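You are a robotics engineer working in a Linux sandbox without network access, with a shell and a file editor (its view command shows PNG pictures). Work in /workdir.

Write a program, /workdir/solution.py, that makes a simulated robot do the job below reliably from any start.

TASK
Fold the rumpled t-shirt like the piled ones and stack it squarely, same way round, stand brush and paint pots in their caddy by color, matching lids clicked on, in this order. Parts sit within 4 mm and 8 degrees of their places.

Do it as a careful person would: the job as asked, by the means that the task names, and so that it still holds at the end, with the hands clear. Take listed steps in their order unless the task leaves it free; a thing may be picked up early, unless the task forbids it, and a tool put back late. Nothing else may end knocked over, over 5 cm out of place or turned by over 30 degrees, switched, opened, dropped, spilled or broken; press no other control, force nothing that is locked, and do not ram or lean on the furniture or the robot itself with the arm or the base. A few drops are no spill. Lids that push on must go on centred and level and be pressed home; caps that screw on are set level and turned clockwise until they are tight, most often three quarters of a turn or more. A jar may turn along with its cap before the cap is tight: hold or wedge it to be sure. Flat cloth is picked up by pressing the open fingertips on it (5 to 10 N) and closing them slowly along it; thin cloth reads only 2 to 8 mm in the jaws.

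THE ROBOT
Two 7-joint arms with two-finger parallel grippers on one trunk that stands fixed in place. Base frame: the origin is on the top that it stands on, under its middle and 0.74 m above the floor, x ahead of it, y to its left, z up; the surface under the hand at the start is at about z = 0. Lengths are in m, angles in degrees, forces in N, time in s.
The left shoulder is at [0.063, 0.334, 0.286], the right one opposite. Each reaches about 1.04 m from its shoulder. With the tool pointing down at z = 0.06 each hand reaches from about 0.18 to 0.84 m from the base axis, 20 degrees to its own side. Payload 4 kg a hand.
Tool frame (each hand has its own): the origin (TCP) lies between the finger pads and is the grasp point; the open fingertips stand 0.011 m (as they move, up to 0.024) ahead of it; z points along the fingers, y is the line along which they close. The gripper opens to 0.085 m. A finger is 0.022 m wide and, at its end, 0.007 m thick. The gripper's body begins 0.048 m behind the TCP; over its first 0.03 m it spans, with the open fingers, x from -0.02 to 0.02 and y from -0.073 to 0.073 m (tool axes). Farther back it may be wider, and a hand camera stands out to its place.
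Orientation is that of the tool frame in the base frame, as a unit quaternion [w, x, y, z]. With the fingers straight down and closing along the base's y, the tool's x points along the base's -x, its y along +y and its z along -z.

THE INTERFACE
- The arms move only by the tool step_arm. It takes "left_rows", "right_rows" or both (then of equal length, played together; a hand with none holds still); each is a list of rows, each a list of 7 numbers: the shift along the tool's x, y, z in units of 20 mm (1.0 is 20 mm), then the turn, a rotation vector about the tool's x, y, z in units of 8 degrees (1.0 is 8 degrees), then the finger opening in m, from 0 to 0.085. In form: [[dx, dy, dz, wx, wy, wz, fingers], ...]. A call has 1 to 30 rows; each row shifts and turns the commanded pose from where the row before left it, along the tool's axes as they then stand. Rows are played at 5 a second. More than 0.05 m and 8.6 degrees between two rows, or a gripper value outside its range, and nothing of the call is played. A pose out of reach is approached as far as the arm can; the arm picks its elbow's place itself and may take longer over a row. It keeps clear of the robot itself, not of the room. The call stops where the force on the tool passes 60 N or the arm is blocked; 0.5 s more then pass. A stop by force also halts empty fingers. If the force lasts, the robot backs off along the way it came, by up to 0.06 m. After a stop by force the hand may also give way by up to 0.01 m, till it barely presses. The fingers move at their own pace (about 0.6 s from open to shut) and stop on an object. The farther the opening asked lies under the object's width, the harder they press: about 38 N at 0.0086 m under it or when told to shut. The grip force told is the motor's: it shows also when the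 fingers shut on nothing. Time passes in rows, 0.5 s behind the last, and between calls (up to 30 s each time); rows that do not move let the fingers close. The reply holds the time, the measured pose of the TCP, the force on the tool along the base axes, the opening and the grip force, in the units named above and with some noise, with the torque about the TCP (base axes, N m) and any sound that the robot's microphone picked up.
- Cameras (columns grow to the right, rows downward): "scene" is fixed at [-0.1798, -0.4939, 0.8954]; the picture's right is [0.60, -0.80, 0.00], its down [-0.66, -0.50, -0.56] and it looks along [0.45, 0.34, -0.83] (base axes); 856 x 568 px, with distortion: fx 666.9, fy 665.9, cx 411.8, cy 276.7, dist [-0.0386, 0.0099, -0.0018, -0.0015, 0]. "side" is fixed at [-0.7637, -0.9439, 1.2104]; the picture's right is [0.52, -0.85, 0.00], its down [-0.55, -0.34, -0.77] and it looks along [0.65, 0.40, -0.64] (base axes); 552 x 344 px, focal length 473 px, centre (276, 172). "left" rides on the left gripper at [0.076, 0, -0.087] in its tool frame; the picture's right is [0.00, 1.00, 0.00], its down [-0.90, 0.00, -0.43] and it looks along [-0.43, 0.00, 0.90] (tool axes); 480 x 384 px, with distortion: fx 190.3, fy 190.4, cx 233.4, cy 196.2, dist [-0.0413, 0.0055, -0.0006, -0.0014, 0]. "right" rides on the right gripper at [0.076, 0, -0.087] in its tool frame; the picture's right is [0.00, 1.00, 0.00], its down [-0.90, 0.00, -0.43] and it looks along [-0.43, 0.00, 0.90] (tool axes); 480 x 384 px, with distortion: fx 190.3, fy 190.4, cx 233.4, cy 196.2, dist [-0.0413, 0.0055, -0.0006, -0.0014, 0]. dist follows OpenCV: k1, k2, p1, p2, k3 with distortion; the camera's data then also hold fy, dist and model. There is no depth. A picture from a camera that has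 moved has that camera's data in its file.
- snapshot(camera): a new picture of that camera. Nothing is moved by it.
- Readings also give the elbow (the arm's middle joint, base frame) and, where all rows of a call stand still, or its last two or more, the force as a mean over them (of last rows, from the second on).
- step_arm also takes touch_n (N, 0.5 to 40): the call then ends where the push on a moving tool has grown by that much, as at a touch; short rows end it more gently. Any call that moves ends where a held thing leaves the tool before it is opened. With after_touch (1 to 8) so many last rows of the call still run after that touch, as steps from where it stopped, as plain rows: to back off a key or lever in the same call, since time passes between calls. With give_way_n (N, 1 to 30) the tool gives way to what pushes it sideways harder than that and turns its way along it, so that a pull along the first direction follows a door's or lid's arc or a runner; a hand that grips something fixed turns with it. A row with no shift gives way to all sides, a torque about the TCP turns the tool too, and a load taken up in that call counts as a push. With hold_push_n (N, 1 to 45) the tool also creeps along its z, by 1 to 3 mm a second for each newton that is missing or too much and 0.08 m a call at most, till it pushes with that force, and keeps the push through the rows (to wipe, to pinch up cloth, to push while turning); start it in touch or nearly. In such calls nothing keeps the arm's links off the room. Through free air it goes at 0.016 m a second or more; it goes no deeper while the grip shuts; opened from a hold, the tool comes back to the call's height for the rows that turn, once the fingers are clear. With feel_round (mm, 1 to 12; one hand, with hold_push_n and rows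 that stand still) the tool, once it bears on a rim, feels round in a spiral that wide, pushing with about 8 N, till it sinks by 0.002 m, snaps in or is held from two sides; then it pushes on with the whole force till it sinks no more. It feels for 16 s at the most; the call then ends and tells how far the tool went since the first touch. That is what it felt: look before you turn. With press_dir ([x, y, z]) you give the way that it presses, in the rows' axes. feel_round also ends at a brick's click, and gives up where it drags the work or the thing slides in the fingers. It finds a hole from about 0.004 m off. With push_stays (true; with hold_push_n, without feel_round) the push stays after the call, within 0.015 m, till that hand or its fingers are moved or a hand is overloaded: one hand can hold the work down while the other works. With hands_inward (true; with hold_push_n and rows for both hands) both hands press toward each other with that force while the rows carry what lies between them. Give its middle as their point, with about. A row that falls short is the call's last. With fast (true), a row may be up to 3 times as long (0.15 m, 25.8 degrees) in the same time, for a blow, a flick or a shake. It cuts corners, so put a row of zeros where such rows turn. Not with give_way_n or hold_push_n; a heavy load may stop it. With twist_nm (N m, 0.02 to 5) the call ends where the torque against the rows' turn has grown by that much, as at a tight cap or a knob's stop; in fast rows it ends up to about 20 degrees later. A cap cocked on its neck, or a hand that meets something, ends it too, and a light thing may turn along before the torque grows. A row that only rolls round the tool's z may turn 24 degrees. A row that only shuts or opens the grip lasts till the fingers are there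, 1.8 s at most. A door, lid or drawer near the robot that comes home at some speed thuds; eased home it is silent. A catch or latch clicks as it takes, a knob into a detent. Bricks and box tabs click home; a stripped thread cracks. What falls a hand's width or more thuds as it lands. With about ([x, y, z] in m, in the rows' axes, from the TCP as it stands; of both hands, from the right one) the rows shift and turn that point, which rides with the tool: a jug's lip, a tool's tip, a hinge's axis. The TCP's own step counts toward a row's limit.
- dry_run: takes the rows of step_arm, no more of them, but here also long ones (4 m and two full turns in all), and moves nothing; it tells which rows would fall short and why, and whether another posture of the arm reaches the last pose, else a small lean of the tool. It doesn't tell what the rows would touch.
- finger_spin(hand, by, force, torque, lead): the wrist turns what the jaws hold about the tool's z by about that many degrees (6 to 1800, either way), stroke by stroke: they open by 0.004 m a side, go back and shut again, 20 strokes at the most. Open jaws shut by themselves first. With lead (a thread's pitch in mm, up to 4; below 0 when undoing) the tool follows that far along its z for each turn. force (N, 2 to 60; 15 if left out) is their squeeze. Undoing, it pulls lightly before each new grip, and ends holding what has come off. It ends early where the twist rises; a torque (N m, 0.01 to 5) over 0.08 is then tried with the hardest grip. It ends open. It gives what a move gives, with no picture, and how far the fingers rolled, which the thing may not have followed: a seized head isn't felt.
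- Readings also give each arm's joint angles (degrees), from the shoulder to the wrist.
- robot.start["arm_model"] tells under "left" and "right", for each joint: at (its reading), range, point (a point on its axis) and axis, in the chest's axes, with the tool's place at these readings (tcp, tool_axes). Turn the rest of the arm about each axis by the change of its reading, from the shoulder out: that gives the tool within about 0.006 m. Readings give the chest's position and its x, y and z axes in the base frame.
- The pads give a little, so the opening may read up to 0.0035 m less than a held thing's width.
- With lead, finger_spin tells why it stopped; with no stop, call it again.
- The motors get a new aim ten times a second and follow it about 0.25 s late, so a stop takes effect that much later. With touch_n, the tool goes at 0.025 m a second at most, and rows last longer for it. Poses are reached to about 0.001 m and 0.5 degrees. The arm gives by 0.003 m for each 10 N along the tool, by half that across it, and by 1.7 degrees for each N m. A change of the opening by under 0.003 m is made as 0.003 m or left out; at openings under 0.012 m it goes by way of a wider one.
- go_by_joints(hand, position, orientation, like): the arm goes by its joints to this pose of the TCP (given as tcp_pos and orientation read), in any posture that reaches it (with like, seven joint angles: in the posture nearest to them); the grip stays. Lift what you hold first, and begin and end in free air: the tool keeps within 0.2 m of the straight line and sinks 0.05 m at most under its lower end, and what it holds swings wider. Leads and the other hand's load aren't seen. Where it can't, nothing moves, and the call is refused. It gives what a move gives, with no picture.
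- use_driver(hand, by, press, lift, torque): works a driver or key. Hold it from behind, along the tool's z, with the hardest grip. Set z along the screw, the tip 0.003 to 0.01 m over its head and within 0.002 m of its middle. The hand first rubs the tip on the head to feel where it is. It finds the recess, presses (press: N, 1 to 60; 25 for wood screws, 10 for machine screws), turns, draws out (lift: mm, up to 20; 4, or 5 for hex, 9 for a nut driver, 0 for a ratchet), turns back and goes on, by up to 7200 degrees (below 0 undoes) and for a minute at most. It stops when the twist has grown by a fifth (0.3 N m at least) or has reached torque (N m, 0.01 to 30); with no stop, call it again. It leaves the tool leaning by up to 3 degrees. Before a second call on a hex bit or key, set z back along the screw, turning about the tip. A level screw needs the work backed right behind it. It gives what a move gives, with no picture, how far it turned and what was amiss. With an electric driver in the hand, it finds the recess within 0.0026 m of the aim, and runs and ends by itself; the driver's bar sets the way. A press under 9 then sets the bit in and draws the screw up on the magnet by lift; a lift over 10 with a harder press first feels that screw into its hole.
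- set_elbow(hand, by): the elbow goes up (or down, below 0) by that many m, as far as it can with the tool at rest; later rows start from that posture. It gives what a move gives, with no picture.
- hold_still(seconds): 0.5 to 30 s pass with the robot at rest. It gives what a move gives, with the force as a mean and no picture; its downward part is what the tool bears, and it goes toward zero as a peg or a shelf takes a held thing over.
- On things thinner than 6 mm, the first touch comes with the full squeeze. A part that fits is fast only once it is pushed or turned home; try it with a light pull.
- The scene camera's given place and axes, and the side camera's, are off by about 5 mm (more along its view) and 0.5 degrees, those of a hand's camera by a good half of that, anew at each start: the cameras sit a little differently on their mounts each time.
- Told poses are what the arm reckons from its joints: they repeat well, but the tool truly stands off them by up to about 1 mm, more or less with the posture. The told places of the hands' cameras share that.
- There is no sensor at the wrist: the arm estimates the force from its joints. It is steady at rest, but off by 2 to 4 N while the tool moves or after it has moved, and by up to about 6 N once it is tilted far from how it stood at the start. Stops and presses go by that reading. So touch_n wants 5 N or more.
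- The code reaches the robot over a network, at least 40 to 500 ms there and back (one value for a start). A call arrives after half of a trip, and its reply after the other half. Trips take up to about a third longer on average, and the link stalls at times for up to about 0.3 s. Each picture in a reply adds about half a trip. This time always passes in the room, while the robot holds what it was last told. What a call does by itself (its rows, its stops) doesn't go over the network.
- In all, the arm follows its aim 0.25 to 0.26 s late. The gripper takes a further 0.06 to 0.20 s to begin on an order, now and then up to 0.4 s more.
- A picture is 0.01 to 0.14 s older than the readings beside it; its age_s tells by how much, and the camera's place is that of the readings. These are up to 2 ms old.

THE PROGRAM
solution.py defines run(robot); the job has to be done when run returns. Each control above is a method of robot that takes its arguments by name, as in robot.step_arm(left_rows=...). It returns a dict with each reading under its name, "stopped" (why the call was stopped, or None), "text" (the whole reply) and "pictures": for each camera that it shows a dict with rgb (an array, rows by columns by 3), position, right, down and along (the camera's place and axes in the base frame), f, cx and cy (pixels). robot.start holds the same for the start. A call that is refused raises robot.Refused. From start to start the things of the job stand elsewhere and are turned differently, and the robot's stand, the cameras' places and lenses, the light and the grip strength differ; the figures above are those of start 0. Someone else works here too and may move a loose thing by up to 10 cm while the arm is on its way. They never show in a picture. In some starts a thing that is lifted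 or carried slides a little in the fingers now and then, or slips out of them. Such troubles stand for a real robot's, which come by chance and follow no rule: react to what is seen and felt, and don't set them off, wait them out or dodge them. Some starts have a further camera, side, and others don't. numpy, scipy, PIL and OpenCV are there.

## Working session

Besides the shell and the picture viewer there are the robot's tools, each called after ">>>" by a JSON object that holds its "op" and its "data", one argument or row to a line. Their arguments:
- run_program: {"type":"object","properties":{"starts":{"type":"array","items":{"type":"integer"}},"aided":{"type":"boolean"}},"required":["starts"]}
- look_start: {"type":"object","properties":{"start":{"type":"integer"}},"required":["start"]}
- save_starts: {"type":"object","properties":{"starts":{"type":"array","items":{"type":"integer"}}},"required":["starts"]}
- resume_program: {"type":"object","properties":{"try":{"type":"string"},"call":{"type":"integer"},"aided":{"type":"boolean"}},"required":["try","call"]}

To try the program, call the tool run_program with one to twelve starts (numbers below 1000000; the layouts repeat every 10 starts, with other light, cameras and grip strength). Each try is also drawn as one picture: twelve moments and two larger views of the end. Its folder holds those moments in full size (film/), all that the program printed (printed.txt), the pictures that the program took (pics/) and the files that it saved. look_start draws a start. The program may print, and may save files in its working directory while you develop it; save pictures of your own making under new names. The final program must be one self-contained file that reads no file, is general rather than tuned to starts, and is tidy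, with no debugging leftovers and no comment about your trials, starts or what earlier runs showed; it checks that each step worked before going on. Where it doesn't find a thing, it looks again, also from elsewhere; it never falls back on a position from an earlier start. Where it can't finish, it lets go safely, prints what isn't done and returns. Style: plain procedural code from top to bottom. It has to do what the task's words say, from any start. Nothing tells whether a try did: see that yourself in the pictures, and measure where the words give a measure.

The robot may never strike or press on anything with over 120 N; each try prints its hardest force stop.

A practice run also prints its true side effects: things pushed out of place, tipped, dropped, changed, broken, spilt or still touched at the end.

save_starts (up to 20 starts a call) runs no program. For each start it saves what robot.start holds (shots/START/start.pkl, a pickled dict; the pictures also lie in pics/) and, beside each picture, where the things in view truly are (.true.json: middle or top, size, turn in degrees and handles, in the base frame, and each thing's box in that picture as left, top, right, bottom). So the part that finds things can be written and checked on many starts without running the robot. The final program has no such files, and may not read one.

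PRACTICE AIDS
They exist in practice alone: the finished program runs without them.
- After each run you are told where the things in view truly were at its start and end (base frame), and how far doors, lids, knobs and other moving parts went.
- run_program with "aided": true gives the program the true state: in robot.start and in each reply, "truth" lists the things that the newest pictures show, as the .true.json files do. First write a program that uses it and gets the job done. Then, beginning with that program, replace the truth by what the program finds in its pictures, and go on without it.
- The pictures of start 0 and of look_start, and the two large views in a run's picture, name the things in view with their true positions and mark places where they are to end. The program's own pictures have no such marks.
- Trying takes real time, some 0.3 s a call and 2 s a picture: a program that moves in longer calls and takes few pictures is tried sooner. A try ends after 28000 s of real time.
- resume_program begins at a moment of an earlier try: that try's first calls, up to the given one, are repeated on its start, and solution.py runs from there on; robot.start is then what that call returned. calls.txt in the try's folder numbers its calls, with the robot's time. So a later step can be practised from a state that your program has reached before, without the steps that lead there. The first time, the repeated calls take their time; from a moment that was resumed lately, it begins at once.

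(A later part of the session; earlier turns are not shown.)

```bash
cd /workdir; cat src/c_paint_see.py; cat src/z_run.py
```

```text
# ---------------------------------------------------------------- seeing the paint things

BOARD_TOP, CADDY_TOP = 0.006, 0.03
HEIGHT = {"brush": 0.072, "pot": 0.044, "lid": 0.012, "hole": 0.0}
RADIUS = {"brush": 0.009, "pot": 0.02, "lid": 0.0235}
SEEN_RADIUS = {"pot": 0.0192, "lid": 0.0228, "hole": 0.021}
SEAT = {"brush": 0.01, "pot": 0.012, "lid": 0.049, "hole": CADDY_TOP}
# In the caddy's own axes: three holes for pots, each with a colour label beside it, then the brush's.
CADDY_HALF = np.array([0.106, 0.032])
HOLES = np.array([[-0.0757, 0.006], [-0.0199, 0.006], [0.0359, 0.006], [0.0859, 0.006]])
HOLE_RADII = (0.021, 0.021, 0.021, 0.01)
BRUSH_HOLE = 3
LABEL_ASIDE = np.array([0, -0.0295])


def fit_circle(picture, middle, radius, kind, reach=0.004):
    """Fit a level circle to a "pot"'s rim, a "hole" or a "lid"'s outline: middle, radius, share that fits."""
    middle = np.array(middle, float)
    spokes = at_height(toward(np.arange(0, 360, 6)), 0)
    design = spokes + [0, 0, 1]
    # Where a lid's side faces the camera, its outline is its lower edge.
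    lower = np.outer(spokes @ (picture["position"] - middle) > radius, [0, 0, HEIGHT["lid"] * (kind == "lid")])
    pixel = length(picture["position"] - middle) / picture["f"]
    for span in (reach, 2.5 * pixel, 2 * pixel):
        offsets = np.arange(-span - 3 * pixel, span + 3 * pixel, 0.1 * pixel)
        colours = sample(picture, (middle - lower)[:, None] + spokes[:, None] * (radius + offsets)[:, None])
        seen = ndimage.minimum_filter1d(np.isfinite(colours).all((1, 2)), 3, mode="wrap")
        colours = ndimage.convolve1d(np.nan_to_num(colours), [0.25, 0.5, 0.25], axis=0, mode="wrap")
        if kind == "pot":
            response = -ndimage.gaussian_filter1d(colours[..., 2], 7, order=2) * 50
        elif kind == "hole":
            response = ndimage.gaussian_filter1d(colours[..., 0], 5, order=1) * 10
        else:
            response = length(ndimage.gaussian_filter1d(tint(colours), 8, axis=1, order=1)) * 1000
        found = offsets[30:-30][response[:, 30:-30].argmax(1)]
        strength = np.maximum(response[:, 30:-30].max(1), 0) * seen
        trust = np.minimum(strength / max(np.median(strength), 3), 1)
        weight = trust
        for scale in (2, 1, 0.5, 0.4, 0.4):
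            change = np.linalg.lstsq(design * weight[:, None], found * weight, rcond=None)[0]
            miss = found - design @ change
            weight = trust / (1 + (miss / pixel / scale) ** 2)
        middle[:2] += change[:2]
        radius += change[2]
    return middle, radius, np.mean((abs(miss) < 0.6 * pixel) & (trust > 0.3))


def ring(image, radius):
    """For each pixel, the values at 24 places round it."""
    shifts = np.round(toward(np.arange(0, 360, 15)) * radius).astype(int)
    return np.stack([np.roll(image, tuple(shift), (0, 1)) for shift in shifts])


def mostly(values):
    """The level that three quarters of the values round a ring reach."""
    return np.sort(np.nan_to_num(values, nan=-9), 0)[len(values) // 4]


def peaks(score, least, apart):
    """Indices of the local maxima over least, best first."""
    score = np.nan_to_num(score, nan=-np.inf)
    places = np.argwhere((score == ndimage.maximum_filter(score, apart)) & (score > least))
    return sorted(map(tuple, places), key=lambda place: -score[place])


def patch_colour(picture, points):
    """The colour of a patch, from the part with the least glare."""
    colours = sample(picture, points).reshape(-1, 3)
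    return np.median(colours[np.argsort(colours.min(1))[:len(colours) // 3]], 0)


def discs_in(picture, around, kind, foot):
    """Open pots, lids or holes near a place, best first: (middle of the top, colour)."""
    pitch, wanted, top = 0.00125, SEEN_RADIUS[kind], foot + HEIGHT[kind]
    points = at_height(grid(around, 0.18, pitch), top)
    colours = sample(picture, points)
    if np.isnan(colours).all():
        return []
    if kind == "pot":
        blue = np.log(colours[..., 2] + 12)
        inner, rim, outer = (ring(blue, (wanted + step) / pitch) for step in (-0.004, 0, 0.004))
        # Glare pales the paint inside the rim, and the bare table outside it is as white as the rim.
        outer = np.minimum(outer, np.nanpercentile(blue, 85) - 0.55)
        score = mostly(np.minimum(rim - inner + 0.15, rim - outer) + 0.2 * (rim - inner)) - 0.1
    elif kind == "hole":
        red = np.log(colours[..., 0] + 12)
        inner, outer = (ring(red, (wanted + step) / pitch) for step in (-0.002, 0.002))
        score = mostly(outer - inner)
    else:
        tints = tint(smooth(colours))
        inner, outer = (ring(tints, (wanted + step) / pitch) for step in (-0.004, 0.004))
        score = mostly(length(outer - inner)) - np.median(length(inner - tints), 0)
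    found = []
    for place in peaks(score, 0.05, 25)[:14]:
        middle, radius, share = fit_circle(picture, points[place], wanted, kind)
        colour = patch_colour(picture, at_height(grid(middle, 0.011, 0.002), top))
        # A bright lid blurs outward over the dark caddy.
        if share > 0.42 and 0.91 < radius / wanted < (1.18 if kind == "lid" else 1.09) and np.isfinite(colour).all():
            found.append((middle, colour))
    return found


def brush_in(picture, around, foot):
    """The middle of the top of the standing brush's red handle, or None."""
    points = at_height(grid(around, 0.18, 0.001), foot + HEIGHT["brush"] - 0.016)
    tints = tint(smooth(sample(picture, points)))
    red = (tints[..., 0] > 0.6) & (tints[..., 0] + tints[..., 1] > 0.35)
    labels, count = ndimage.label(ndimage.binary_opening(red, iterations=4))
    unseen = ndimage.binary_dilation(np.isnan(tints[..., 0]), iterations=3)
    blobs = [blob for blob in (labels == k + 1 for k in range(count))
             if 150 < blob.sum() < 1000 and not unseen[blob].any()]
    if not blobs:
        return None
    return points[max(blobs, key=lambda blob: tints[blob, 0].mean())].mean(0) + [0, 0, 0.016]


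def slide_in(picture, kind, top):
    """How far a held pot or brush has slid down from where its top was, by the edges of its top."""
    slides = np.arange(-0.003, 0.021, 0.0005)
    away = heading(top - picture["position"])

    def tints(angle, inset):
        edge = top[:2] + toward(angle + np.arange(-20, 21, 5)) * (RADIUS[kind] - inset)
        return tint(sample(picture, np.array([at_height(edge, top[2] - slide) for slide in slides]), True).mean(1))

    if kind == "brush":
        step = (tints(away, 0.002) - tints(away, -0.002))[:, 0]
    else:
        step = sum((tints(angle, 0.001) - tints(angle, 0.005))[:, 1:] @ [1, 2.5] for angle in (away, away + 180))
    return slides[np.nan_to_num(step).argmax()]


def holes_of(caddy):
    return at_height(caddy[0] + turned(HOLES, caddy[1]), CADDY_TOP)


def holes_in(picture, caddy):
    """The caddy's empty holes that show clearly, by their number."""
    fits = [fit_circle(picture, hole, radius, "hole", 0.006) for hole, radius in zip(holes_of(caddy), HOLE_RADII)]
    return {number: middle for number, (middle, radius, share) in enumerate(fits)
            if share > 0.65 and abs(radius - HOLE_RADII[number]) < 0.0014}


def label_colours(picture, caddy):
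    patch = grid((0, 0), 0.012, 0.002) * [1, 0.15] + LABEL_ASIDE
    return np.array([patch_colour(picture, at_height(caddy[0] + turned(hole + patch, caddy[1]), CADDY_TOP))
                     for hole in HOLES[:3]])


def labels_show(picture, caddy):
    """Whether a label shows where the caddy would have it, once the labels are known."""
    return job["labels"] is None or (length(tint(label_colours(picture, caddy)) - tint(job["labels"])) < 0.25).any()


def caddy_in(picture, around, last):
    """Find the caddy by its row of three: its (middle, heading) and what shows in each place.

    Its brush hole tells which way round it stands; once that is filled, its last heading does.
    """
    discs = []
    for kind in ("pot", "lid", "hole"):
        for top, colour in discs_in(picture, around, kind, SEAT[kind]):
            if all(length(project(picture, top) - project(picture, other[1])) > 12 for other in discs):
                discs.append((kind, top, colour))
    rows = []
    for row in itertools.permutations(discs, 3):
        places = np.array([top[:2] for _, top, _ in row])
        angle = heading(places[2] - places[0])
        caddy = (places - turned(HOLES[:3], angle)).mean(0), angle
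        miss = length(holes_of(caddy)[:3, :2] - places).max()
        if miss < 0.0045 and (BRUSH_HOLE in holes_in(picture, caddy) if last is None
                              else abs(wrap(angle - last[1])) < 90 and labels_show(picture, caddy)):
            rows.append((miss, caddy, row))
    return min(rows, key=lambda each: each[0])[1:] if rows else (None, None)


# ---------------------------------------------------------------- the whole job

def clear_hands():
    """Set down what the hands still hold, let go of it and lift them clear."""
    holding = [hand for hand in HANDS if opening_of(hand) > job["opening"][hand] + 0.001]
    if holding:
        play({hand: way(z=LAID_HEIGHT) for hand in holding}, stride=0.005, touch_n=6)
        play({hand: way(opening=min(opening_of(hand) + 0.02, OPEN)) for hand in holding})
    play({hand: way(z=max(pose_of(hand)[2], 0.2)) for hand in HANDS})


def run(robot):
    job.update({"robot": robot, "readings": dict(robot.start), "sounds": [],
                "opening": dict.fromkeys(HANDS, OPEN), "mount": dict.fromkeys(HANDS, np.zeros(6)),
                "wall": None, "caddy": None, "labels": None, "seated": [], "last seen": {}})
    steps = [("fold the shirt and stack it", fold_shirt),
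             ("stand the brush and the pots in the caddy", fill_caddy),
             ("click the lids on", close_pots)]
    while steps:
        try:
            steps[0][1]()
        except (RuntimeError, robot.Refused) as trouble:
            print(f"Stopped: {trouble}. Not done: {'; '.join(name for name, _ in steps)}.")
            break
        steps.pop(0)
    clear_hands()
```

```bash
cd /workdir; cat src/a_core.py; cat devinit.py spy.py full.py
```

```text
"""Fold the t-shirt onto its pile, stand the brush and the paint pots in their caddy, click the lids on.

Lengths are in m and angles in degrees, in the base frame. A hand's pose is the array
[x, y, z, yaw, lean x, lean y, opening]; the lean is the way the fingers point off the vertical.
"""
import itertools
import re

import cv2
import numpy as np
from scipy import ndimage
from scipy.optimize import least_squares
from scipy.spatial.transform import Rotation

HANDS = ("left", "right")
SHOULDER = {"left": np.array([0.063, 0.334, 0.286]), "right": np.array([0.063, -0.334, 0.286])}
WRIST_TO_TCP = 0.31
WRIST_NEAREST, WRIST_FARTHEST = 0.25, 0.68
CAMERA_ASIDE = 0.076
CAMERA_ABOVE = 0.087
OPEN = 0.085

# The robot, its last readings, and what has been found out so far.
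job = {}


# ---------------------------------------------------------------- geometry

def toward(angle):
    """Unit vector along a heading."""
    return np.stack([np.cos(np.radians(angle)), np.sin(np.radians(angle))], -1)


def heading(vector):
    return np.degrees(np.arctan2(vector[1], vector[0]))


def length(vector):
    return np.linalg.norm(vector, axis=-1)


def wrap(angle, middle=0.0, period=360.0):
    """The equal angle that lies nearest to middle."""
    return (angle - middle + period / 2) % period - period / 2 + middle


def turned(points, angle):
    """Points of the plane, turned about the origin."""
    return np.asarray(points) @ np.array([toward(angle), toward(angle + 90)])


def at_height(points, z):
    points = np.asarray(points, float)[..., :2]
    return np.concatenate([points, np.full(points.shape[:-1] + (1,), z)], -1)


# ---------------------------------------------------------------- moving

def tool_axes(pose):
    lean = Rotation.from_rotvec([pose[5], -pose[4], 0], degrees=True)
    return (lean * Rotation.from_euler("z", pose[3], degrees=True)).as_matrix() * [-1, 1, -1]


def bearing(hand, point):
    """Heading from the arm's base to a point. The wrist can take yaws of 10 to 350 degrees more."""
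    return wrap(heading(point[:2] - SHOULDER[hand][:2]), -45 if hand == "left" else 45)


def pose_of(hand):
    place = np.array(job["readings"][hand + "_tcp_pos"])
    axes = Rotation.from_quat(np.roll(job["readings"][hand + "_orientation"], -1)).as_matrix()
    lean = toward(heading(axes[:, 2])) * np.degrees(np.arctan2(length(axes[:2, 2]), -axes[2, 2]))
    upright = Rotation.from_rotvec([-lean[1], lean[0], 0], degrees=True).as_matrix() @ axes
    roll = job["readings"][hand + "_joint angles"][6] * (1 if hand == "right" else -1)
    yaw = wrap(heading(-upright[:, 0]), bearing(hand, place) + 180 + roll)
    return np.array([*place, yaw, *lean, job["opening"][hand]])


def way(at=(), z=np.nan, yaw=np.nan, lean=(np.nan, np.nan), opening=np.nan):
    """A pose to go to; what is left out stays as it is."""
    pose = np.array([np.nan, np.nan, z, yaw, *lean, opening])
    pose[:len(at)] = at
    return pose


def note(reply):
    job["readings"].update(reply)
    job["sounds"] += [line for line in reply["text"].splitlines() if line.startswith("heard")]
    return reply


def row_between(old, new, opening):
    axes = tool_axes(old)
    spin = Rotation.from_matrix(axes.T @ tool_axes(new)).as_rotvec(degrees=True)
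    return np.r_[(new - old)[:3] @ axes / 0.02, spin / 8, opening].tolist()


def play(*stages, stride=0.04, **options):
    """Go through stages ({hand: pose}) in straight lines. Tells whether the last one was reached.

    Close to the robot's body a long row may fall short, which ends the call; the rest then goes in shorter rows.
    """
    hands = [hand for hand in HANDS if any(hand in stage for stage in stages)]
    poses = {hand: pose_of(hand) for hand in hands}
    rows, filled, stage_of_row = {hand: [] for hand in hands}, [], []
    for stage in stages:
        goals = {hand: np.where(np.isnan(stage.get(hand, pose)), pose, stage.get(hand, pose))
                 for hand, pose in poses.items()}
        shift = max(length((goals[hand] - poses[hand])[:3]) for hand in hands)
        turn = max(length((goals[hand] - poses[hand])[3:6]) for hand in hands)
        count = int(np.ceil(max(shift / stage.get("stride", stride), turn / 8, 1e-3)))
        for hand in hands:
            track = np.linspace(poses[hand], goals[hand], count + 1)
            rows[hand] += [row_between(old, new, goals[hand][6]) for old, new in zip(track, track[1:])]
        stage_of_row += [len(filled)] * count
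        filled.append({**stage, **goals})
        poses = goals
    for first in range(0, len(stage_of_row), 30):
        part = {hand + "_rows": rows[hand][first:first + 30] for hand in hands}
        reply = note(job["robot"].step_arm(**part, **options))
        short = re.search(r"out of reach.*?row (\d+)", reply["text"])
        reached = stage_of_row[:first + (int(short[1]) if short else 30)][-1]
        job["opening"].update({hand: filled[reached][hand][6] for hand in hands})
        if reply["stopped"]:
            return False
        if short and stride > 0.01:
            return play(*filled[reached:], stride=stride / 2, **options)
        if short:
            break
    return all(length((pose_of(hand) - poses[hand])[:3]) < 0.015 for hand in hands)


def move(hand, *ways, **options):
    return play(*[{hand: pose} for pose in ways], **options)


def go_by_joints(hand, pose, like):
    """Go to a pose in the posture that is most like the given joint angles, or else by rows."""
    orientation = np.roll(Rotation.from_matrix(tool_axes(pose)).as_quat(), 1)
    try:
        note(job["robot"].go_by_joints(hand=hand, position=pose[:3].tolist(), orientation=orientation.tolist(),
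                                       like=[float(angle) for angle in like]))
    except job["robot"].Refused:
        move(hand, pose)


def push(hand, force, seconds, **options):
    """Press straight down with a force."""
    rows = [[0, 0, 0, 0, 0, 0, job["opening"][hand]]] * round(5 * seconds)
    down = (-tool_axes(pose_of(hand))[2]).tolist()
    note(job["robot"].step_arm(**{hand + "_rows": rows}, hold_push_n=force, press_dir=down, **options))


def opening_of(hand):
    return job["readings"][hand + "_opening"]


def tip_ahead(opening):
    """How far the fingertips stand ahead of the TCP."""
    return np.interp(opening, [0.012, 0.025, 0.04, 0.055, 0.07, 0.085],
                     [0.0243, 0.0242, 0.0227, 0.0203, 0.0165, 0.0112])


def reach_lean(hand, point, along=None):
    """The least lean that brings the wrist within its shoulder's reach; along limits it to one heading."""
    out = np.asarray(point[:2]) - SHOULDER[hand][:2]
    inward = heading(-out if length(out) < 0.4 else out)
    line = toward(inward if along is None else wrap(along, inward, 180))
    for angle in range(0, 40):
        slant = toward(angle) * WRIST_TO_TCP
        reach = length(np.r_[out - line * slant[1], point[2] + slant[0] - SHOULDER[hand][2]])
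        if WRIST_NEAREST < reach < WRIST_FARTHEST:
            break
    return line * angle


def raise_elbow(hand):
    """Bring a leaning elbow upright, where it is clear of the wall and of the other arm."""
    for _ in range(2):
        if abs(job["readings"][hand + "_joint angles"][2]) > 25:
            note(job["robot"].set_elbow(hand=hand, by=0.2))


# ---------------------------------------------------------------- pictures

def corrected(picture, error):
    """The picture's camera, shifted and turned on its mount by error."""
    axes = np.array([picture["right"], picture["down"], picture["along"]])
    right, down, along = Rotation.from_rotvec(error[3:6]).as_matrix() @ axes
    return dict(picture, position=picture["position"] + error[:3] @ axes, right=right, down=down, along=along)


def look(hand):
    picture = job["robot"].snapshot(camera=hand)["pictures"][hand]
    return corrected(picture, job["mount"][hand])


def project(picture, points):
    """Pixel places of points; those behind or far beside the camera fall outside the picture."""
    offset = np.asarray(points) - picture["position"]
    depth = np.maximum(offset @ picture["along"], 1e-3)
    x, y = np.clip(offset @ picture["right"] / depth, -3, 3), np.clip(offset @ picture["down"] / depth, -3, 3)
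    k1, k2, p1, p2, k3 = picture["dist"]
    r2 = x * x + y * y
    gain = 1 + r2 * (k1 + r2 * (k2 + r2 * k3))
    return np.stack([picture["f"] * (x * gain + 2 * p1 * x * y + p2 * (r2 + 2 * x * x)) + picture["cx"],
                     picture["fy"] * (y * gain + p1 * (r2 + 2 * y * y) + 2 * p2 * x * y) + picture["cy"]], -1)


def sample(picture, points, past_fingers=False):
    """Colours at a 2-D array of points; NaN outside the picture and where the fingers may hide them."""
    pixels = project(picture, points).astype(np.float32)
    image = picture["rgb"].astype(np.float32)
    if not past_fingers:
        image[int(picture["cy"] + 0.17 * picture["fy"]):] = np.nan
    colours = cv2.remap(image, pixels[..., 0], pixels[..., 1], cv2.INTER_CUBIC, borderValue=(np.nan,) * 3)
    return np.maximum(colours, 0)


def grid(middle, half, pitch, angle=0.0):
    """A square of points round middle; its first index runs along the heading angle."""
    steps = np.arange(-round(half / pitch), round(half / pitch) + 1) * pitch
    return np.asarray(middle)[:2] + turned(np.stack(np.meshgrid(steps, steps, indexing="ij"), -1), angle)


def smooth(image):
    return cv2.GaussianBlur(image, (3, 3), 0)


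def tint(colours):
    """Redness, blueness and brightness on a log scale, so that light and colour cast only add."""
    red, green, blue = np.moveaxis(np.log(colours + 12), -1, 0)
    return np.stack([red - green, blue - green, 0.4 * green], -1)


def view_pose(hand, target, z, yaw, slant=0.15):
    """The pose at height z whose camera looks down on target, by slant toward the fingers."""
    place = at_height(target[:2] + toward(yaw) * (CAMERA_ASIDE - slant * (z + CAMERA_ABOVE)), z)
    return way(place, yaw=yaw, lean=reach_lean(hand, place))


def distance_to_line(points, start, end):
    span = end - start
    share = np.clip((points - start) @ span / max(span @ span, 1e-9), 0, 1)
    return length(points - start - np.multiply.outer(share, span))
import sys; sys.path.insert(0,'/workdir')
import main as M, viz
from main import *
from spy import *
def init(robot,wall=None,opening=None):
    robot=Spy(robot); viz.hook(M,robot)
    job.update(robot=robot,readings=dict(robot.start),opening=opening or {h:OPEN for h in HANDS},mount={h:np.zeros(6) for h in HANDS},sounds=[],caddy=None,labels=None,seated=[],wall=wall)
    job['last seen']={}
    return robot
def shot(robot,cam,name):
    r=robot.snapshot(camera=cam); cv2.imwrite(name+'.png',r['pictures'][cam]['rgb'][...,::-1])
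    t=robot.thing('purple t-shirt')
    if t: log('T',name,{k:t.get(k) for k in('centre','top_z','own_corners','neck','lies_open')})
    return r['pictures'][cam]
def oblique(robot,middle,angle,name):
    """two slanting close views of the pile"""
    ims=[]
    for yaw,z in ((angle-90,0.17),(angle,0.17)):
        p=way(middle+toward(yaw)*(-0.05),z=z,yaw=yaw,lean=(0,0),opening=OPEN); p[4:6]=reach_lean('left',p[:3])
        move('left',p); pic=look('left')
        c=project(pic,at_height(middle,0.05)).astype(int); im=np.pad(pic['rgb'],((150,150),(150,150),(0,0)))
        ims.append(im[c[1]+30:c[1]+270,c[0]+30:c[0]+270])
    cv2.imwrite(name+'.png',np.hstack(ims)[...,::-1])
def segd(a,b,c,d):
    t=np.linspace(0,1,25)[:,None]; P=a+(b-a)*t
    return min(distance_to_line(p,c,d) for p in P)
def segs(h):
    p=pose_of(h); ax=tool_axes(p); w=p[:3]-ax[:,2]*WRIST_TO_TCP; e=np.array(job['readings'][h+'_elbow']); cam=p[:3]+ax@[0.076,0,-0.1]
    return {'up':(SHOULDER[h],e,0.048),'fore':(e,w,0.046),'hand':(w,p[:3]-ax[:,2]*0.08,0.046),'cam':(cam-ax[:,1]*0.02,cam+ax[:,1]*0.02,0.025),'base':(SHOULDER[h]*[1,1,0],SHOULDER[h],0.048)}
def clearance(tag=''):
    S={h:segs(h) for h in HANDS}; m=(np.array([0,0,0.1]),np.array([-0.2,0,0.9]))
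    mast=min((segd(a,b,*m)-r-0.014,h[0]+k) for h in HANDS for k,(a,b,r) in S[h].items())
    arms=min((segd(a,b,c,d)-r-s,k+'-'+l) for k,(a,b,r) in S['left'].items() for l,(c,d,s) in S['right'].items())
    e=job['readings']['left_elbow']
    log('CLEAR',tag,'mast %.3f %s'%mast,'arms %.3f %s'%arms,'elbow v %.3f'%((e[0]+e[1])*.7071),'qL',np.round(job['readings']['left_joint angles']),'qR',np.round(job['readings']['right_joint angles']))
"""dev only: log the robot's calls"""
import numpy as np, time, builtins, os
np.set_printoptions(precision=4, suppress=True, linewidth=220)
def log(*a):
    with open('log.txt','a') as f: builtins.print(*a,file=f)
def startno(): return int(os.getcwd().split('start')[-1].split('_')[0])
class Capped(Exception): pass
class Spy:
    cap=1e9
    def __init__(s,r): s.r=r; s.start=r.start; s.Refused=r.Refused; s.n=0; s.truth=r.start.get('truth'); s.t0=time.time()
    def __getattr__(s,name):
        f=getattr(s.r,name)
        def g(**k):
            try: r=f(**k)
            except s.Refused as e: log('REFUSED',name,e); raise
            s.n+=1
            if r.get('time_s',0)-s.start['time_s']>s.cap: raise Capped
            if r.get('truth'): s.truth=r['truth']
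            if name=='snapshot': log(f'#{s.n} snap',k['camera']); return r
            if name=='dry_run': log(f'#{s.n} dry',r['text'][:150]); return r
            o={a:b for a,b in k.items() if 'rows' not in a and a not in('position','orientation','like','press_dir')}
            hs=[h for h in('left','right') if h+'_rows' in k or k.get('hand')==h] or ['left','right']
            extra=[l.replace('hand out of reach, approached as far as the arm can','SHORT')[:200] for l in r['text'].split('\n') if not l.startswith(('left_','right_','chest','time_s','stop')) and 'allow a turn' not in l]
            log(f"#{s.n} t={r['time_s']} rt={time.time()-s.t0:.0f}",o or '',*[f"{h[0]}{r[h+'_tcp_pos']} F{r[h+'_wrist_force']} o={r[h+'_opening']}/{r[h+'_gripper_force']} q3={r[h+'_joint angles'][2]:.0f} ev={(r[h+'_elbow'][0]+r[h+'_elbow'][1])*.707:.2f}" for h in hs],'STOP '+r['stopped'].replace('the force on the tool changed by as much as was asked','touch').split(';')[0][:100] if r['stopped'] else '',extra or '')
            return r
        return g
    def thing(s,name):
        for t in s.truth or []:
            if t['name']==name: return t
def trace(M,*names):
    import functools
    for n in names:
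        def mk(f,n):
            def g(*a,**k):
                r=f(*a,**k)
                sh=lambda x: '<pic>' if isinstance(x,dict) else f'<{x.shape}>' if isinstance(x,np.ndarray) and x.size>12 else '('+', '.join(map(sh,x))+')' if isinstance(x,(tuple,list)) else f'{x:.4f}' if isinstance(x,float) else str(x).replace('\n','')
                log(n.upper(),*map(sh,a),'->',sh(r)); return r
            return g
        setattr(M,n,mk(getattr(M,n),n))
import sys; sys.path.insert(0,'/workdir')
from devinit import *
trace(M,'wall_in','frame_of','frame_of_pile','size_of','is_oblong','lies_well','fetch_back','pinch_crease','draw_onto_pile','hang_and_lay','hang_by_one','is_seated','after_slide','find_thing','take','target_for','calibrate_camera','put_back','press_lid')
def run(robot):
    robot=Spy(robot); viz.hook(M,robot); VARY(startno())
    M.run(robot)
```

```bash
cd /workdir; ls runs | grep ^050; for k in 149 150 151; do echo == $k; ls runs/050_start$k; grep -n "DROPPED" -A22 runs/050_start$k/log.txt | cut -c1-260; done
```

```text
050_start140
050_start141
050_start142
050_start143
050_start144
050_start145
050_start146
050_start147
050_start148
050_start149
050_start150
050_start151
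== 149
calls.txt
film
film.png
log.txt
pics
printed.txt
solution.py
142:DROPPED ('lid', 1) 0.62 [ 0.2905 -0.4554] goal [ 0.3501 -0.4263]
143-#110 t=145.8 rt=179  r[0.3017, -0.4491, 0.099] F[0.7, -0.7, -0.6] o=0.0588/0.1 q3=-33 ev=-0.23  
144-#111 t=146.6 rt=180  r[0.3016, -0.4491, 0.099] F[0.6, -0.8, -0.5] o=0.0588/0.1 q3=-33 ev=-0.23  
145-#112 t=147.4 rt=181  r[0.3015, -0.4494, 0.1346] F[1.8, 0.1, -1.1] o=0.0588/0.0 q3=-36 ev=-0.23  
146-PUT_BACK lid 1 [ 0.0015 -0.      0.013 ] -> None
147-#113 t=148.5 rt=182  r[0.3445, -0.477, 0.1703] F[-0.6, 0.5, -0.2] o=0.0588/0.1 q3=-36 ev=-0.22  
148-#114 snap right
149-IS_SEATED lid 1 -> False
150-#115 t=150.1 rt=184  r[0.3665, -0.462, 0.1343] F[2.2, 1.5, -1.2] o=0.0588/0.0 q3=-34 ev=-0.21  
151-#116 snap right
152-TARGET_FOR lid 1 -> [ 0.3487 -0.4234  0.056 ]
153-#117 t=152.0 rt=186  r[0.2024, -0.5403, 0.1354] F[0.8, 1.0, 0.6] o=0.0588/0.1 q3=-31 ev=-0.25  
154-#118 snap right
155-#119 t=154.4 rt=189  r[0.3071, -0.4919, 0.1351] F[0.5, 0.6, -1.0] o=0.0588/0.0 q3=-34 ev=-0.23  
156-#120 snap right
157-FIND_THING lid 1 -> [ 0.2884 -0.4519  0.018 ]
158-#121 t=157.3 rt=193  r[0.2874, -0.4514, 0.0483] F[-0.3, 0.7, 1.9] o=0.0628/0.7 q3=-13 ev=-0.17  
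159-#122 t=158.4 rt=194 {'touch_n': 9} r[0.2912, -0.4522, 0.0464] F[0.1, 2.4, 1.8] o=0.0636/0.6 q3=-12 ev=-0.17 STOP stopped in row 3 (right hand): touch 
160-#123 t=160.4 rt=195  r[0.2914, -0.4524, 0.1339] F[-0.9, 0.9, -0.1] o=0.0628/0.1 q3=-28 ev=-0.21  
161-TAKE lid 1 -> None
162-#124 t=162.2 rt=197  r[0.3437, -0.4774, 0.1704] F[2.1, -0.8, 0.3] o=0.0628/0.0 q3=-37 ev=-0.22  
163-#125 snap right
164-IS_SEATED lid 1 -> False
== 150
calls.txt
film
film.png
log.txt
pics
printed.txt
solution.py
127:DROPPED ('lid', 1) 0.78 [ 0.3854 -0.3723] goal [ 0.4198 -0.3557]
128-#99 t=159.1 rt=180  r[0.3962, -0.3675, 0.0989] F[-0.6, 0.1, 0.3] o=0.0591/0.0 q3=-10 ev=-0.11  
129-#100 t=160.1 rt=181  r[0.3962, -0.3675, 0.0988] F[-0.7, 0.1, 0.3] o=0.0591/0.1 q3=-10 ev=-0.11  
130-#101 t=161.2 rt=182  r[0.3962, -0.3678, 0.1345] F[-0.7, 0.6, 0.7] o=0.0591/0.0 q3=-11 ev=-0.13  
131-PUT_BACK lid 1 [0.0007 0.     0.0125] -> None
132-#102 t=162.6 rt=182  r[0.4188, -0.4057, 0.1701] F[0.2, 0.0, 0.0] o=0.0591/0.1 q3=-9 ev=-0.14  
133-#103 snap right
134-IS_SEATED lid 1 -> False
135-#104 t=164.5 rt=185  r[0.4426, -0.3893, 0.1354] F[0.4, 0.2, 0.2] o=0.0591/0.0 q3=-9 ev=-0.11  
136-#105 snap right
137-TARGET_FOR lid 1 -> [ 0.4187 -0.3541  0.056 ]
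138-#106 t=166.8 rt=187  r[0.2856, -0.4645, 0.1347] F[0.6, -0.5, 0.0] o=0.0591/0.0 q3=-5 ev=-0.18  
139-#107 snap right
140-#108 t=169.0 rt=191  r[0.3725, -0.4513, 0.1345] F[0.3, -0.2, 0.5] o=0.0591/0.1 q3=-7 ev=-0.15  
141-#109 snap right
142-FIND_THING lid 1 -> [ 0.3501 -0.416   0.018 ]
143-#110 t=171.5 rt=194  r[0.3494, -0.4155, 0.0474] F[0.8, 0.0, 0.7] o=0.0633/0.0 q3=-5 ev=-0.11  
144-#111 t=173.1 rt=195 {'touch_n': 9} r[0.3504, -0.4165, 0.0288] F[0.6, -0.7, -0.6] o=0.0633/0.1 q3=-4 ev=-0.10  
145-#112 t=175.0 rt=198  r[0.3505, -0.4162, 0.0298] F[0.6, -0.6, 2.1] o=0.0465/33.6 q3=-4 ev=-0.10  
146-TAKE lid 1 -> [ 0.0003 -0.      0.0118]
147-#113 t=177.3 rt=202  r[0.4191, -0.3544, 0.0978] F[0.1, -2.0, -0.4] o=0.0465/33.7 q3=-7 ev=-0.09  
148-#114 t=178.3 rt=204  r[0.4181, -0.3543, 0.0906] F[-0.2, -1.7, 0.2] o=0.0465/33.8 q3=-6 ev=-0.08  
149-#115 t=180.2 rt=207 {'touch_n': 7} r[0.4191, -0.3546, 0.0798] F[-0.2, -0.7, 1.1] o=0.0465/33.5 q3=-6 ev=-0.08 STOP stopped in row 5 (right hand): touch 
== 151
calls.txt
film
film.png
log.txt
pics
printed.txt
solution.py
142:DROPPED ('lid', 1) 0.88 [ 0.3666 -0.4   ] goal [ 0.3854 -0.3909]
143-#110 t=144.9 rt=172  r[0.3777, -0.3948, 0.0992] F[-0.5, 1.4, -0.3] o=0.0598/0.1 q3=-17 ev=-0.15  
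144-#111 t=145.6 rt=173  r[0.3777, -0.3948, 0.0992] F[-0.5, 1.4, -0.3] o=0.0598/0.1 q3=-17 ev=-0.15  
145-#112 t=146.4 rt=173  r[0.3774, -0.3955, 0.1355] F[-0.4, 1.1, -0.5] o=0.0598/0.1 q3=-18 ev=-0.16  
146-PUT_BACK lid 1 [ 0.0016 -0.      0.0131] -> None
147-#113 t=148.1 rt=174  r[0.3799, -0.4413, 0.1686] F[-1.0, 2.5, -1.3] o=0.0598/0.1 q3=-16 ev=-0.17  
148-#114 snap right
149-IS_SEATED lid 1 -> False
150-#115 t=149.6 rt=177  r[0.403, -0.4267, 0.1351] F[-0.5, 0.5, -1.0] o=0.0598/0.1 q3=-15 ev=-0.15  
151-#116 snap right
152-TARGET_FOR lid 1 -> [ 0.3845 -0.3879  0.056 ]
153-#117 t=151.6 rt=179  r[0.2467, -0.5016, 0.1346] F[-2.2, 1.7, -1.3] o=0.0598/0.0 q3=-13 ev=-0.21  
154-#118 snap right
155-#119 t=153.9 rt=182  r[0.3298, -0.448, 0.1358] F[-0.8, 1.9, -0.4] o=0.0598/0.0 q3=-16 ev=-0.18  
156-#120 snap right
157-FIND_THING lid 1 -> [ 0.3114 -0.4096  0.018 ]
158-#121 t=157.7 rt=186  r[0.3114, -0.4094, 0.0475] F[-0.7, 1.8, 0.2] o=0.0637/0.1 q3=-4 ev=-0.12  
159-#122 t=159.1 rt=187 {'touch_n': 9} r[0.3107, -0.4095, 0.0285] F[-1.3, 2.0, 1.0] o=0.0637/0.1 q3=-2 ev=-0.10  
160-#123 t=160.7 rt=188  r[0.3113, -0.4097, 0.0299] F[-1.2, 1.4, -0.9] o=0.0464/29.7 q3=-3 ev=-0.11  
161-TAKE lid 1 -> [0.0001 0.     0.0119]
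162-#124 t=163.3 rt=193  r[0.385, -0.3884, 0.0981] F[-1.0, 0.6, -0.5] o=0.0464/29.3 q3=-20 ev=-0.14  
163-#125 t=164.1 rt=195  r[0.385, -0.3875, 0.0907] F[-0.3, 1.1, -0.2] o=0.0464/29.8 q3=-19 ev=-0.13  
164-#126 t=165.7 rt=197 {'touch_n': 7} r[0.3849, -0.3873, 0.0795] F[-1.0, 1.4, 0.7] o=0.0461/29.8 q3=-18 ev=-0.13 STOP stopped in row 5 (right hand): touch 
```

```bash
cd /workdir; for k in 150 151; do echo == $k; sed -n '149,185p' runs/050_start$k/log.txt | cut -c1-300; done | head -90; cat runs/050_start150/printed.txt | tail -5
```

```text
== 150
#115 t=180.2 rt=207 {'touch_n': 7} r[0.4191, -0.3546, 0.0798] F[-0.2, -0.7, 1.1] o=0.0465/33.5 q3=-6 ev=-0.08 STOP stopped in row 5 (right hand): touch 
#116 t=183.0 rt=213 {'hold_push_n': 28} r[0.4216, -0.3543, 0.0744] F[-2.2, -0.5, 27.2] o=0.0456/31.3 q3=-6 ev=-0.07  
#117 t=185.0 rt=216  r[0.4217, -0.3544, 0.075] F[-0.5, -0.3, 0.0] o=0.0585/0.2 q3=-6 ev=-0.08  
#118 t=186.2 rt=219  r[0.4193, -0.3541, 0.1221] F[-1.2, 0.0, -0.3] o=0.0585/0.1 q3=-8 ev=-0.10  
#119 t=187.6 rt=220  r[0.4181, -0.4055, 0.1705] F[-0.4, -0.1, 0.0] o=0.0588/0.0 q3=-9 ev=-0.14  
#120 snap right
IS_SEATED lid 1 -> True
#121 t=190.0 rt=224  r[0.4205, -0.3552, 0.1032] F[-0.4, -0.6, -0.5] o=0.0/27.4 q3=-9 ev=-0.09  
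#122 t=192.2 rt=228 {'touch_n': 7} r[0.4199, -0.3544, 0.0848] F[-0.2, -0.1, 2.3] o=0.0/23.6 q3=-9 ev=-0.09 STOP stopped in row 6 (right hand): touch 
#123 t=195.4 rt=234 {'hold_push_n': 36} r[0.4239, -0.355, 0.0836] F[-3.4, 0.6, 37.2] o=0.0/24.0 q3=-9 ev=-0.08  
#124 t=197.5 rt=237  r[0.4208, -0.3548, 0.1192] F[0.8, -0.5, -0.1] o=0.0851/0.1 q3=-10 ev=-0.10  
PRESS_LID 1 -> True
#125 t=199.2 rt=239  r[0.4835, -0.4301, 0.1348] F[0.5, 1.2, 0.4] o=0.0851/0.0 q3=-10 ev=-0.11  
#126 snap right
TARGET_FOR lid 2 -> [ 0.4593 -0.3943  0.056 ]
#127 t=202.3 rt=244  r[0.3401, -0.518, 0.1336] F[0.0, 0.0, 0.7] o=0.0851/0.0 q3=-9 ev=-0.19  
#128 snap right
FIND_THING lid 2 -> [ 0.3163 -0.4834  0.018 ]
#129 t=204.8 rt=248  r[0.3161, -0.4833, 0.0479] F[0.3, -0.7, 0.0] o=0.0633/0.1 q3=-6 ev=-0.17  
#130 t=206.6 rt=249 {'touch_n': 9} r[0.3166, -0.4836, 0.0289] F[0.1, 0.1, -0.2] o=0.0633/0.2 q3=-5 ev=-0.16  
#131 t=208.5 rt=253  r[0.3163, -0.4832, 0.0289] F[0.1, -0.4, -0.2] o=0.0465/33.8 q3=-5 ev=-0.16  
TAKE lid 2 -> [-0.0001 -0.      0.0109]
#132 t=212.0 rt=257  r[0.4571, -0.3949, 0.0982] F[0.4, -0.2, 0.3] o=0.0459/33.3 q3=-9 ev=-0.10  
#133 t=213.2 rt=259  r[0.4594, -0.3943, 0.089] F[0.1, -0.2, 1.0] o=0.0459/33.6 q3=-9 ev=-0.09  
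#134 t=215.3 rt=262 {'touch_n': 7} r[0.4589, -0.3941, 0.073] F[0.6, 0.7, 2.3] o=0.0459/33.4 q3=-8 ev=-0.08 STOP stopped in row 6 (right hand): touch 
#135 t=218.1 rt=266 {'hold_push_n': 28} r[0.4605, -0.3943, 0.0691] F[-4.6, 1.1, 26.9] o=0.0456/32.0 q3=-7 ev=-0.08  ['heard: snap']
#136 t=219.8 rt=269  r[0.4606, -0.3941, 0.0683] F[0.7, 0.2, 0.8] o=0.0577/0.0 q3=-8 ev=-0.08  
#137 t=221.0 rt=270  r[0.4595, -0.3939, 0.1232] F[-0.5, 0.1, -0.1] o=0.0577/0.2 q3=-10 ev=-0.11  
#138 t=223.2 rt=272  r[0.4209, -0.4056, 0.1704] F[-0.2, 0.0, 0.3] o=0.0577/0.1 q3=-11 ev=-0.14  
#139 snap right
IS_SEATED lid 2 -> True
#140 t=225.7 rt=275  l[0.2496, 0.3001, 0.2992] F[-1.8, -0.2, -0.3] o=0.0851/0.1 q3=19 ev=0.26 r[0.4202, -0.4061, 0.1994] F[0.0, 0.4, 0.1] o=0.0577/0.0 q3=-11 ev=-0.15  
== 151
IS_SEATED lid 1 -> False
#115 t=149.6 rt=177  r[0.403, -0.4267, 0.1351] F[-0.5, 0.5, -1.0] o=0.0598/0.1 q3=-15 ev=-0.15  
#116 snap right
TARGET_FOR lid 1 -> [ 0.3845 -0.3879  0.056 ]
#117 t=151.6 rt=179  r[0.2467, -0.5016, 0.1346] F[-2.2, 1.7, -1.3] o=0.0598/0.0 q3=-13 ev=-0.21  
#118 snap right
#119 t=153.9 rt=182  r[0.3298, -0.448, 0.1358] F[-0.8, 1.9, -0.4] o=0.0598/0.0 q3=-16 ev=-0.18  
#120 snap right
FIND_THING lid 1 -> [ 0.3114 -0.4096  0.018 ]
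#121 t=157.7 rt=186  r[0.3114, -0.4094, 0.0475] F[-0.7, 1.8, 0.2] o=0.0637/0.1 q3=-4 ev=-0.12  
#122 t=159.1 rt=187 {'touch_n': 9} r[0.3107, -0.4095, 0.0285] F[-1.3, 2.0, 1.0] o=0.0637/0.1 q3=-2 ev=-0.10  
#123 t=160.7 rt=188  r[0.3113, -0.4097, 0.0299] F[-1.2, 1.4, -0.9] o=0.0464/29.7 q3=-3 ev=-0.11  
TAKE lid 1 -> [0.0001 0.     0.0119]
#124 t=163.3 rt=193  r[0.385, -0.3884, 0.0981] F[-1.0, 0.6, -0.5] o=0.0464/29.3 q3=-20 ev=-0.14  
#125 t=164.1 rt=195  r[0.385, -0.3875, 0.0907] F[-0.3, 1.1, -0.2] o=0.0464/29.8 q3=-19 ev=-0.13  
#126 t=165.7 rt=197 {'touch_n': 7} r[0.3849, -0.3873, 0.0795] F[-1.0, 1.4, 0.7] o=0.0461/29.8 q3=-18 ev=-0.13 STOP stopped in row 5 (right hand): touch 
#127 t=168.3 rt=202 {'hold_push_n': 28} r[0.3871, -0.3887, 0.0656] F[-3.0, 0.7, 22.2] o=0.0457/26.6 q3=-16 ev=-0.12  
#128 t=170.1 rt=205  r[0.3091, -0.409, 0.0904] F[-2.2, 0.6, -0.7] o=0.0457/26.9 q3=-21 ev=-0.17  
#129 t=171.3 rt=207  r[0.3121, -0.4101, 0.0511] F[-4.4, 0.2, 20.9] o=0.0457/27.0 q3=-14 ev=-0.15  
#130 t=172.3 rt=209 {'touch_n': 7} r[0.3118, -0.4097, 0.0515] F[-1.4, 0.7, 5.8] o=0.0457/26.7 q3=-14 ev=-0.14 STOP stopped in row 2 (right hand): touch 
#131 t=173.7 rt=212  r[0.3118, -0.4096, 0.0515] F[-0.2, 0.9, 0.4] o=0.0583/0.0 q3=-14 ev=-0.14  
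#132 t=174.8 rt=213  r[0.3118, -0.4098, 0.1345] F[-2.1, 1.2, -2.0] o=0.0583/0.0 q3=-28 ev=-0.19  
PUT_BACK lid 1 [0.0001 0.     0.0119] -> None
#133 t=176.0 rt=214  r[0.3804, -0.4432, 0.1699] F[-0.9, 1.1, -1.0] o=0.0583/0.0 q3=-27 ev=-0.19  
#134 snap right
IS_SEATED lid 1 -> False
#135 t=177.6 rt=217  r[0.4042, -0.4255, 0.1342] F[-1.3, 0.9, -1.4] o=0.0583/0.1 q3=-25 ev=-0.17  
#136 snap right
TARGET_FOR lid 1 -> [ 0.3847 -0.3881  0.056 ]
#137 t=178.8 rt=220  r[0.3305, -0.4476, 0.1355] F[-0.9, 0.6, -0.2] o=0.0583/0.0 q3=-27 ev=-0.20  
#138 snap right
FIND_THING lid 1 -> [ 0.3127 -0.408   0.018 ]
#139 t=181.9 rt=225  r[0.313, -0.4078, 0.0465] F[-2.5, 0.6, -1.8] o=0.0634/0.1 q3=-9 ev=-0.13  
#140 t=183.1 rt=227 {'touch_n': 9} r[0.3133, -0.4082, 0.046] F[-1.8, -0.3, 0.3] o=0.0637/0.1 q3=-8 ev=-0.13 STOP stopped in row 3 (right hand): touch 
#141 t=184.4 rt=229  r[0.3145, -0.4088, 0.1349] F[-0.5, 0.3, -0.5] o=0.0634/0.1 q3=-19 ev=-0.18  
TAKE lid 1 -> None
#142 t=186.4 rt=231  r[0.3806, -0.4424, 0.1697] F[-2.0, 1.7, -1.5] o=0.0634/0.0 q3=-29 ev=-0.19  
```

```bash
cd /workdir; sed -n '100,127p' runs/050_start150/log.txt | cut -c1-300; ls runs/050_start150/pics | tail -30; cat mont.py
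```

```text
#78 t=122.1 rt=142  r[0.395, -0.5725, 0.1355] F[0.0, 0.1, -1.2] o=0.0512/0.1 q3=-8 ev=-0.19  
#79 snap right
FIND_THING lid 0 -> [ 0.3696 -0.5373  0.018 ]
#80 t=125.3 rt=146  r[0.3691, -0.5381, 0.0471] F[-0.3, -0.4, 1.2] o=0.0633/0.0 q3=-7 ev=-0.17  
#81 t=126.9 rt=147 {'touch_n': 9} r[0.3694, -0.5367, 0.0291] F[-0.5, -0.2, 0.7] o=0.0633/0.1 q3=-6 ev=-0.17  
#82 t=128.8 rt=149  r[0.37, -0.5372, 0.0295] F[-0.9, 0.3, 0.5] o=0.0465/33.3 q3=-5 ev=-0.16  
TAKE lid 0 -> [ 0.0001 -0.      0.0115]
#83 t=132.0 rt=153  r[0.3767, -0.3134, 0.0928] F[0.1, -0.6, -0.1] o=0.0465/33.5 q3=-7 ev=-0.09  
#84 t=133.0 rt=154  r[0.3792, -0.3141, 0.0902] F[-0.3, -0.5, 0.2] o=0.0465/33.8 q3=-7 ev=-0.08  
#85 t=135.0 rt=156 {'touch_n': 7} r[0.3801, -0.3145, 0.0764] F[-0.2, -0.3, 2.1] o=0.0459/33.9 q3=-7 ev=-0.07 STOP stopped in row 6 (right hand): touch 
#86 t=137.8 rt=159 {'hold_push_n': 28} r[0.3805, -0.3142, 0.0701] F[-4.3, 1.1, 27.1] o=0.0456/32.5 q3=-7 ev=-0.07  ['heard: snap']
#87 t=139.8 rt=162  r[0.3804, -0.3141, 0.0704] F[-1.1, -0.2, 0.2] o=0.0577/0.0 q3=-7 ev=-0.07  
#88 t=141.2 rt=163  r[0.379, -0.3145, 0.1244] F[-1.2, 0.2, 0.0] o=0.0577/0.0 q3=-10 ev=-0.11  
#89 t=143.5 rt=164  r[0.4187, -0.4041, 0.169] F[-0.9, -0.8, 0.3] o=0.0577/0.0 q3=-8 ev=-0.14  
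#90 snap right
IS_SEATED lid 0 -> True
#91 t=146.2 rt=167  r[0.4426, -0.3897, 0.1347] F[-0.1, -1.2, 0.5] o=0.0577/0.0 q3=-8 ev=-0.11  
#92 snap right
TARGET_FOR lid 1 -> [ 0.4186 -0.354   0.056 ]
#93 t=148.7 rt=170  r[0.2857, -0.4658, 0.1353] F[0.0, 0.9, 1.4] o=0.0577/0.1 q3=-7 ev=-0.19  
#94 snap right
FIND_THING lid 1 -> [ 0.2623 -0.4297  0.018 ]
#95 t=151.3 rt=172  r[0.2631, -0.4309, 0.0486] F[-0.2, -0.3, -0.1] o=0.0636/0.0 q3=-6 ev=-0.16  
#96 t=152.9 rt=173 {'touch_n': 9} r[0.2644, -0.4317, 0.0305] F[0.7, -0.2, 0.8] o=0.0636/0.0 q3=-5 ev=-0.16  
#97 t=154.8 rt=175  r[0.2634, -0.4314, 0.0304] F[0.8, 0.0, 0.3] o=0.0459/33.6 q3=-5 ev=-0.16  
TAKE lid 1 -> [0.0007 0.     0.0125]
#98 t=158.1 rt=179  r[0.3963, -0.3674, 0.0988] F[-0.6, 0.3, 0.3] o=0.0591/0.1 q3=-10 ev=-0.11  
DROPPED ('lid', 1) 0.78 [ 0.3854 -0.3723] goal [ 0.4198 -0.3557]
087_right.json
087_right.png
092_right.json
092_right.png
094_right.json
094_right.png
097_right.json
097_right.png
110_right.json
110_right.png
113_right.json
113_right.png
115_right.json
115_right.png
125_right.json
125_right.png
128_right.json
128_right.png
130_right.json
130_right.png
132_right.json
132_right.png
145_right.json
145_right.png
152_right.json
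152_right.png
154_right.json
154_right.png
167_right.json
167_right.png
import sys,glob,cv2,numpy as np
# usage: mont.py out cols height files...
out,cols,H=sys.argv[1],int(sys.argv[2]),int(sys.argv[3])
ims=[]
for f in sys.argv[4:]:
    im=cv2.imread(f); im=cv2.resize(im,(int(im.shape[1]*H/im.shape[0]),H),interpolation=cv2.INTER_AREA if H<im.shape[0] else cv2.INTER_CUBIC)
    cv2.putText(im,f.split('/')[-1][:-4],(3,14),0,0.5,(0,255,255),1); ims.append(im)
rows=[np.hstack(ims[i:i+cols]) for i in range(0,len(ims),cols)]
W=max(r.shape[1] for r in rows)
cv2.imwrite(out,np.vstack([np.pad(r,((0,0),(0,W-r.shape[1]),(0,0))) for r in rows]))
```

```bash
cd /workdir; ls runs/050_start150/pics/*.png | tail -14; python mont.py v/a.png 3 384 runs/050_start150/pics/{115,128,130,132,145,167}_right.png
```

```text
runs/050_start150/pics/092_right.png
runs/050_start150/pics/094_right.png
runs/050_start150/pics/097_right.png
runs/050_start150/pics/110_right.png
runs/050_start150/pics/113_right.png
runs/050_start150/pics/115_right.png
runs/050_start150/pics/125_right.png
runs/050_start150/pics/128_right.png
runs/050_start150/pics/130_right.png
runs/050_start150/pics/132_right.png
runs/050_start150/pics/145_right.png
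runs/050_start150/pics/152_right.png
runs/050_start150/pics/154_right.png
runs/050_start150/pics/167_right.png
```

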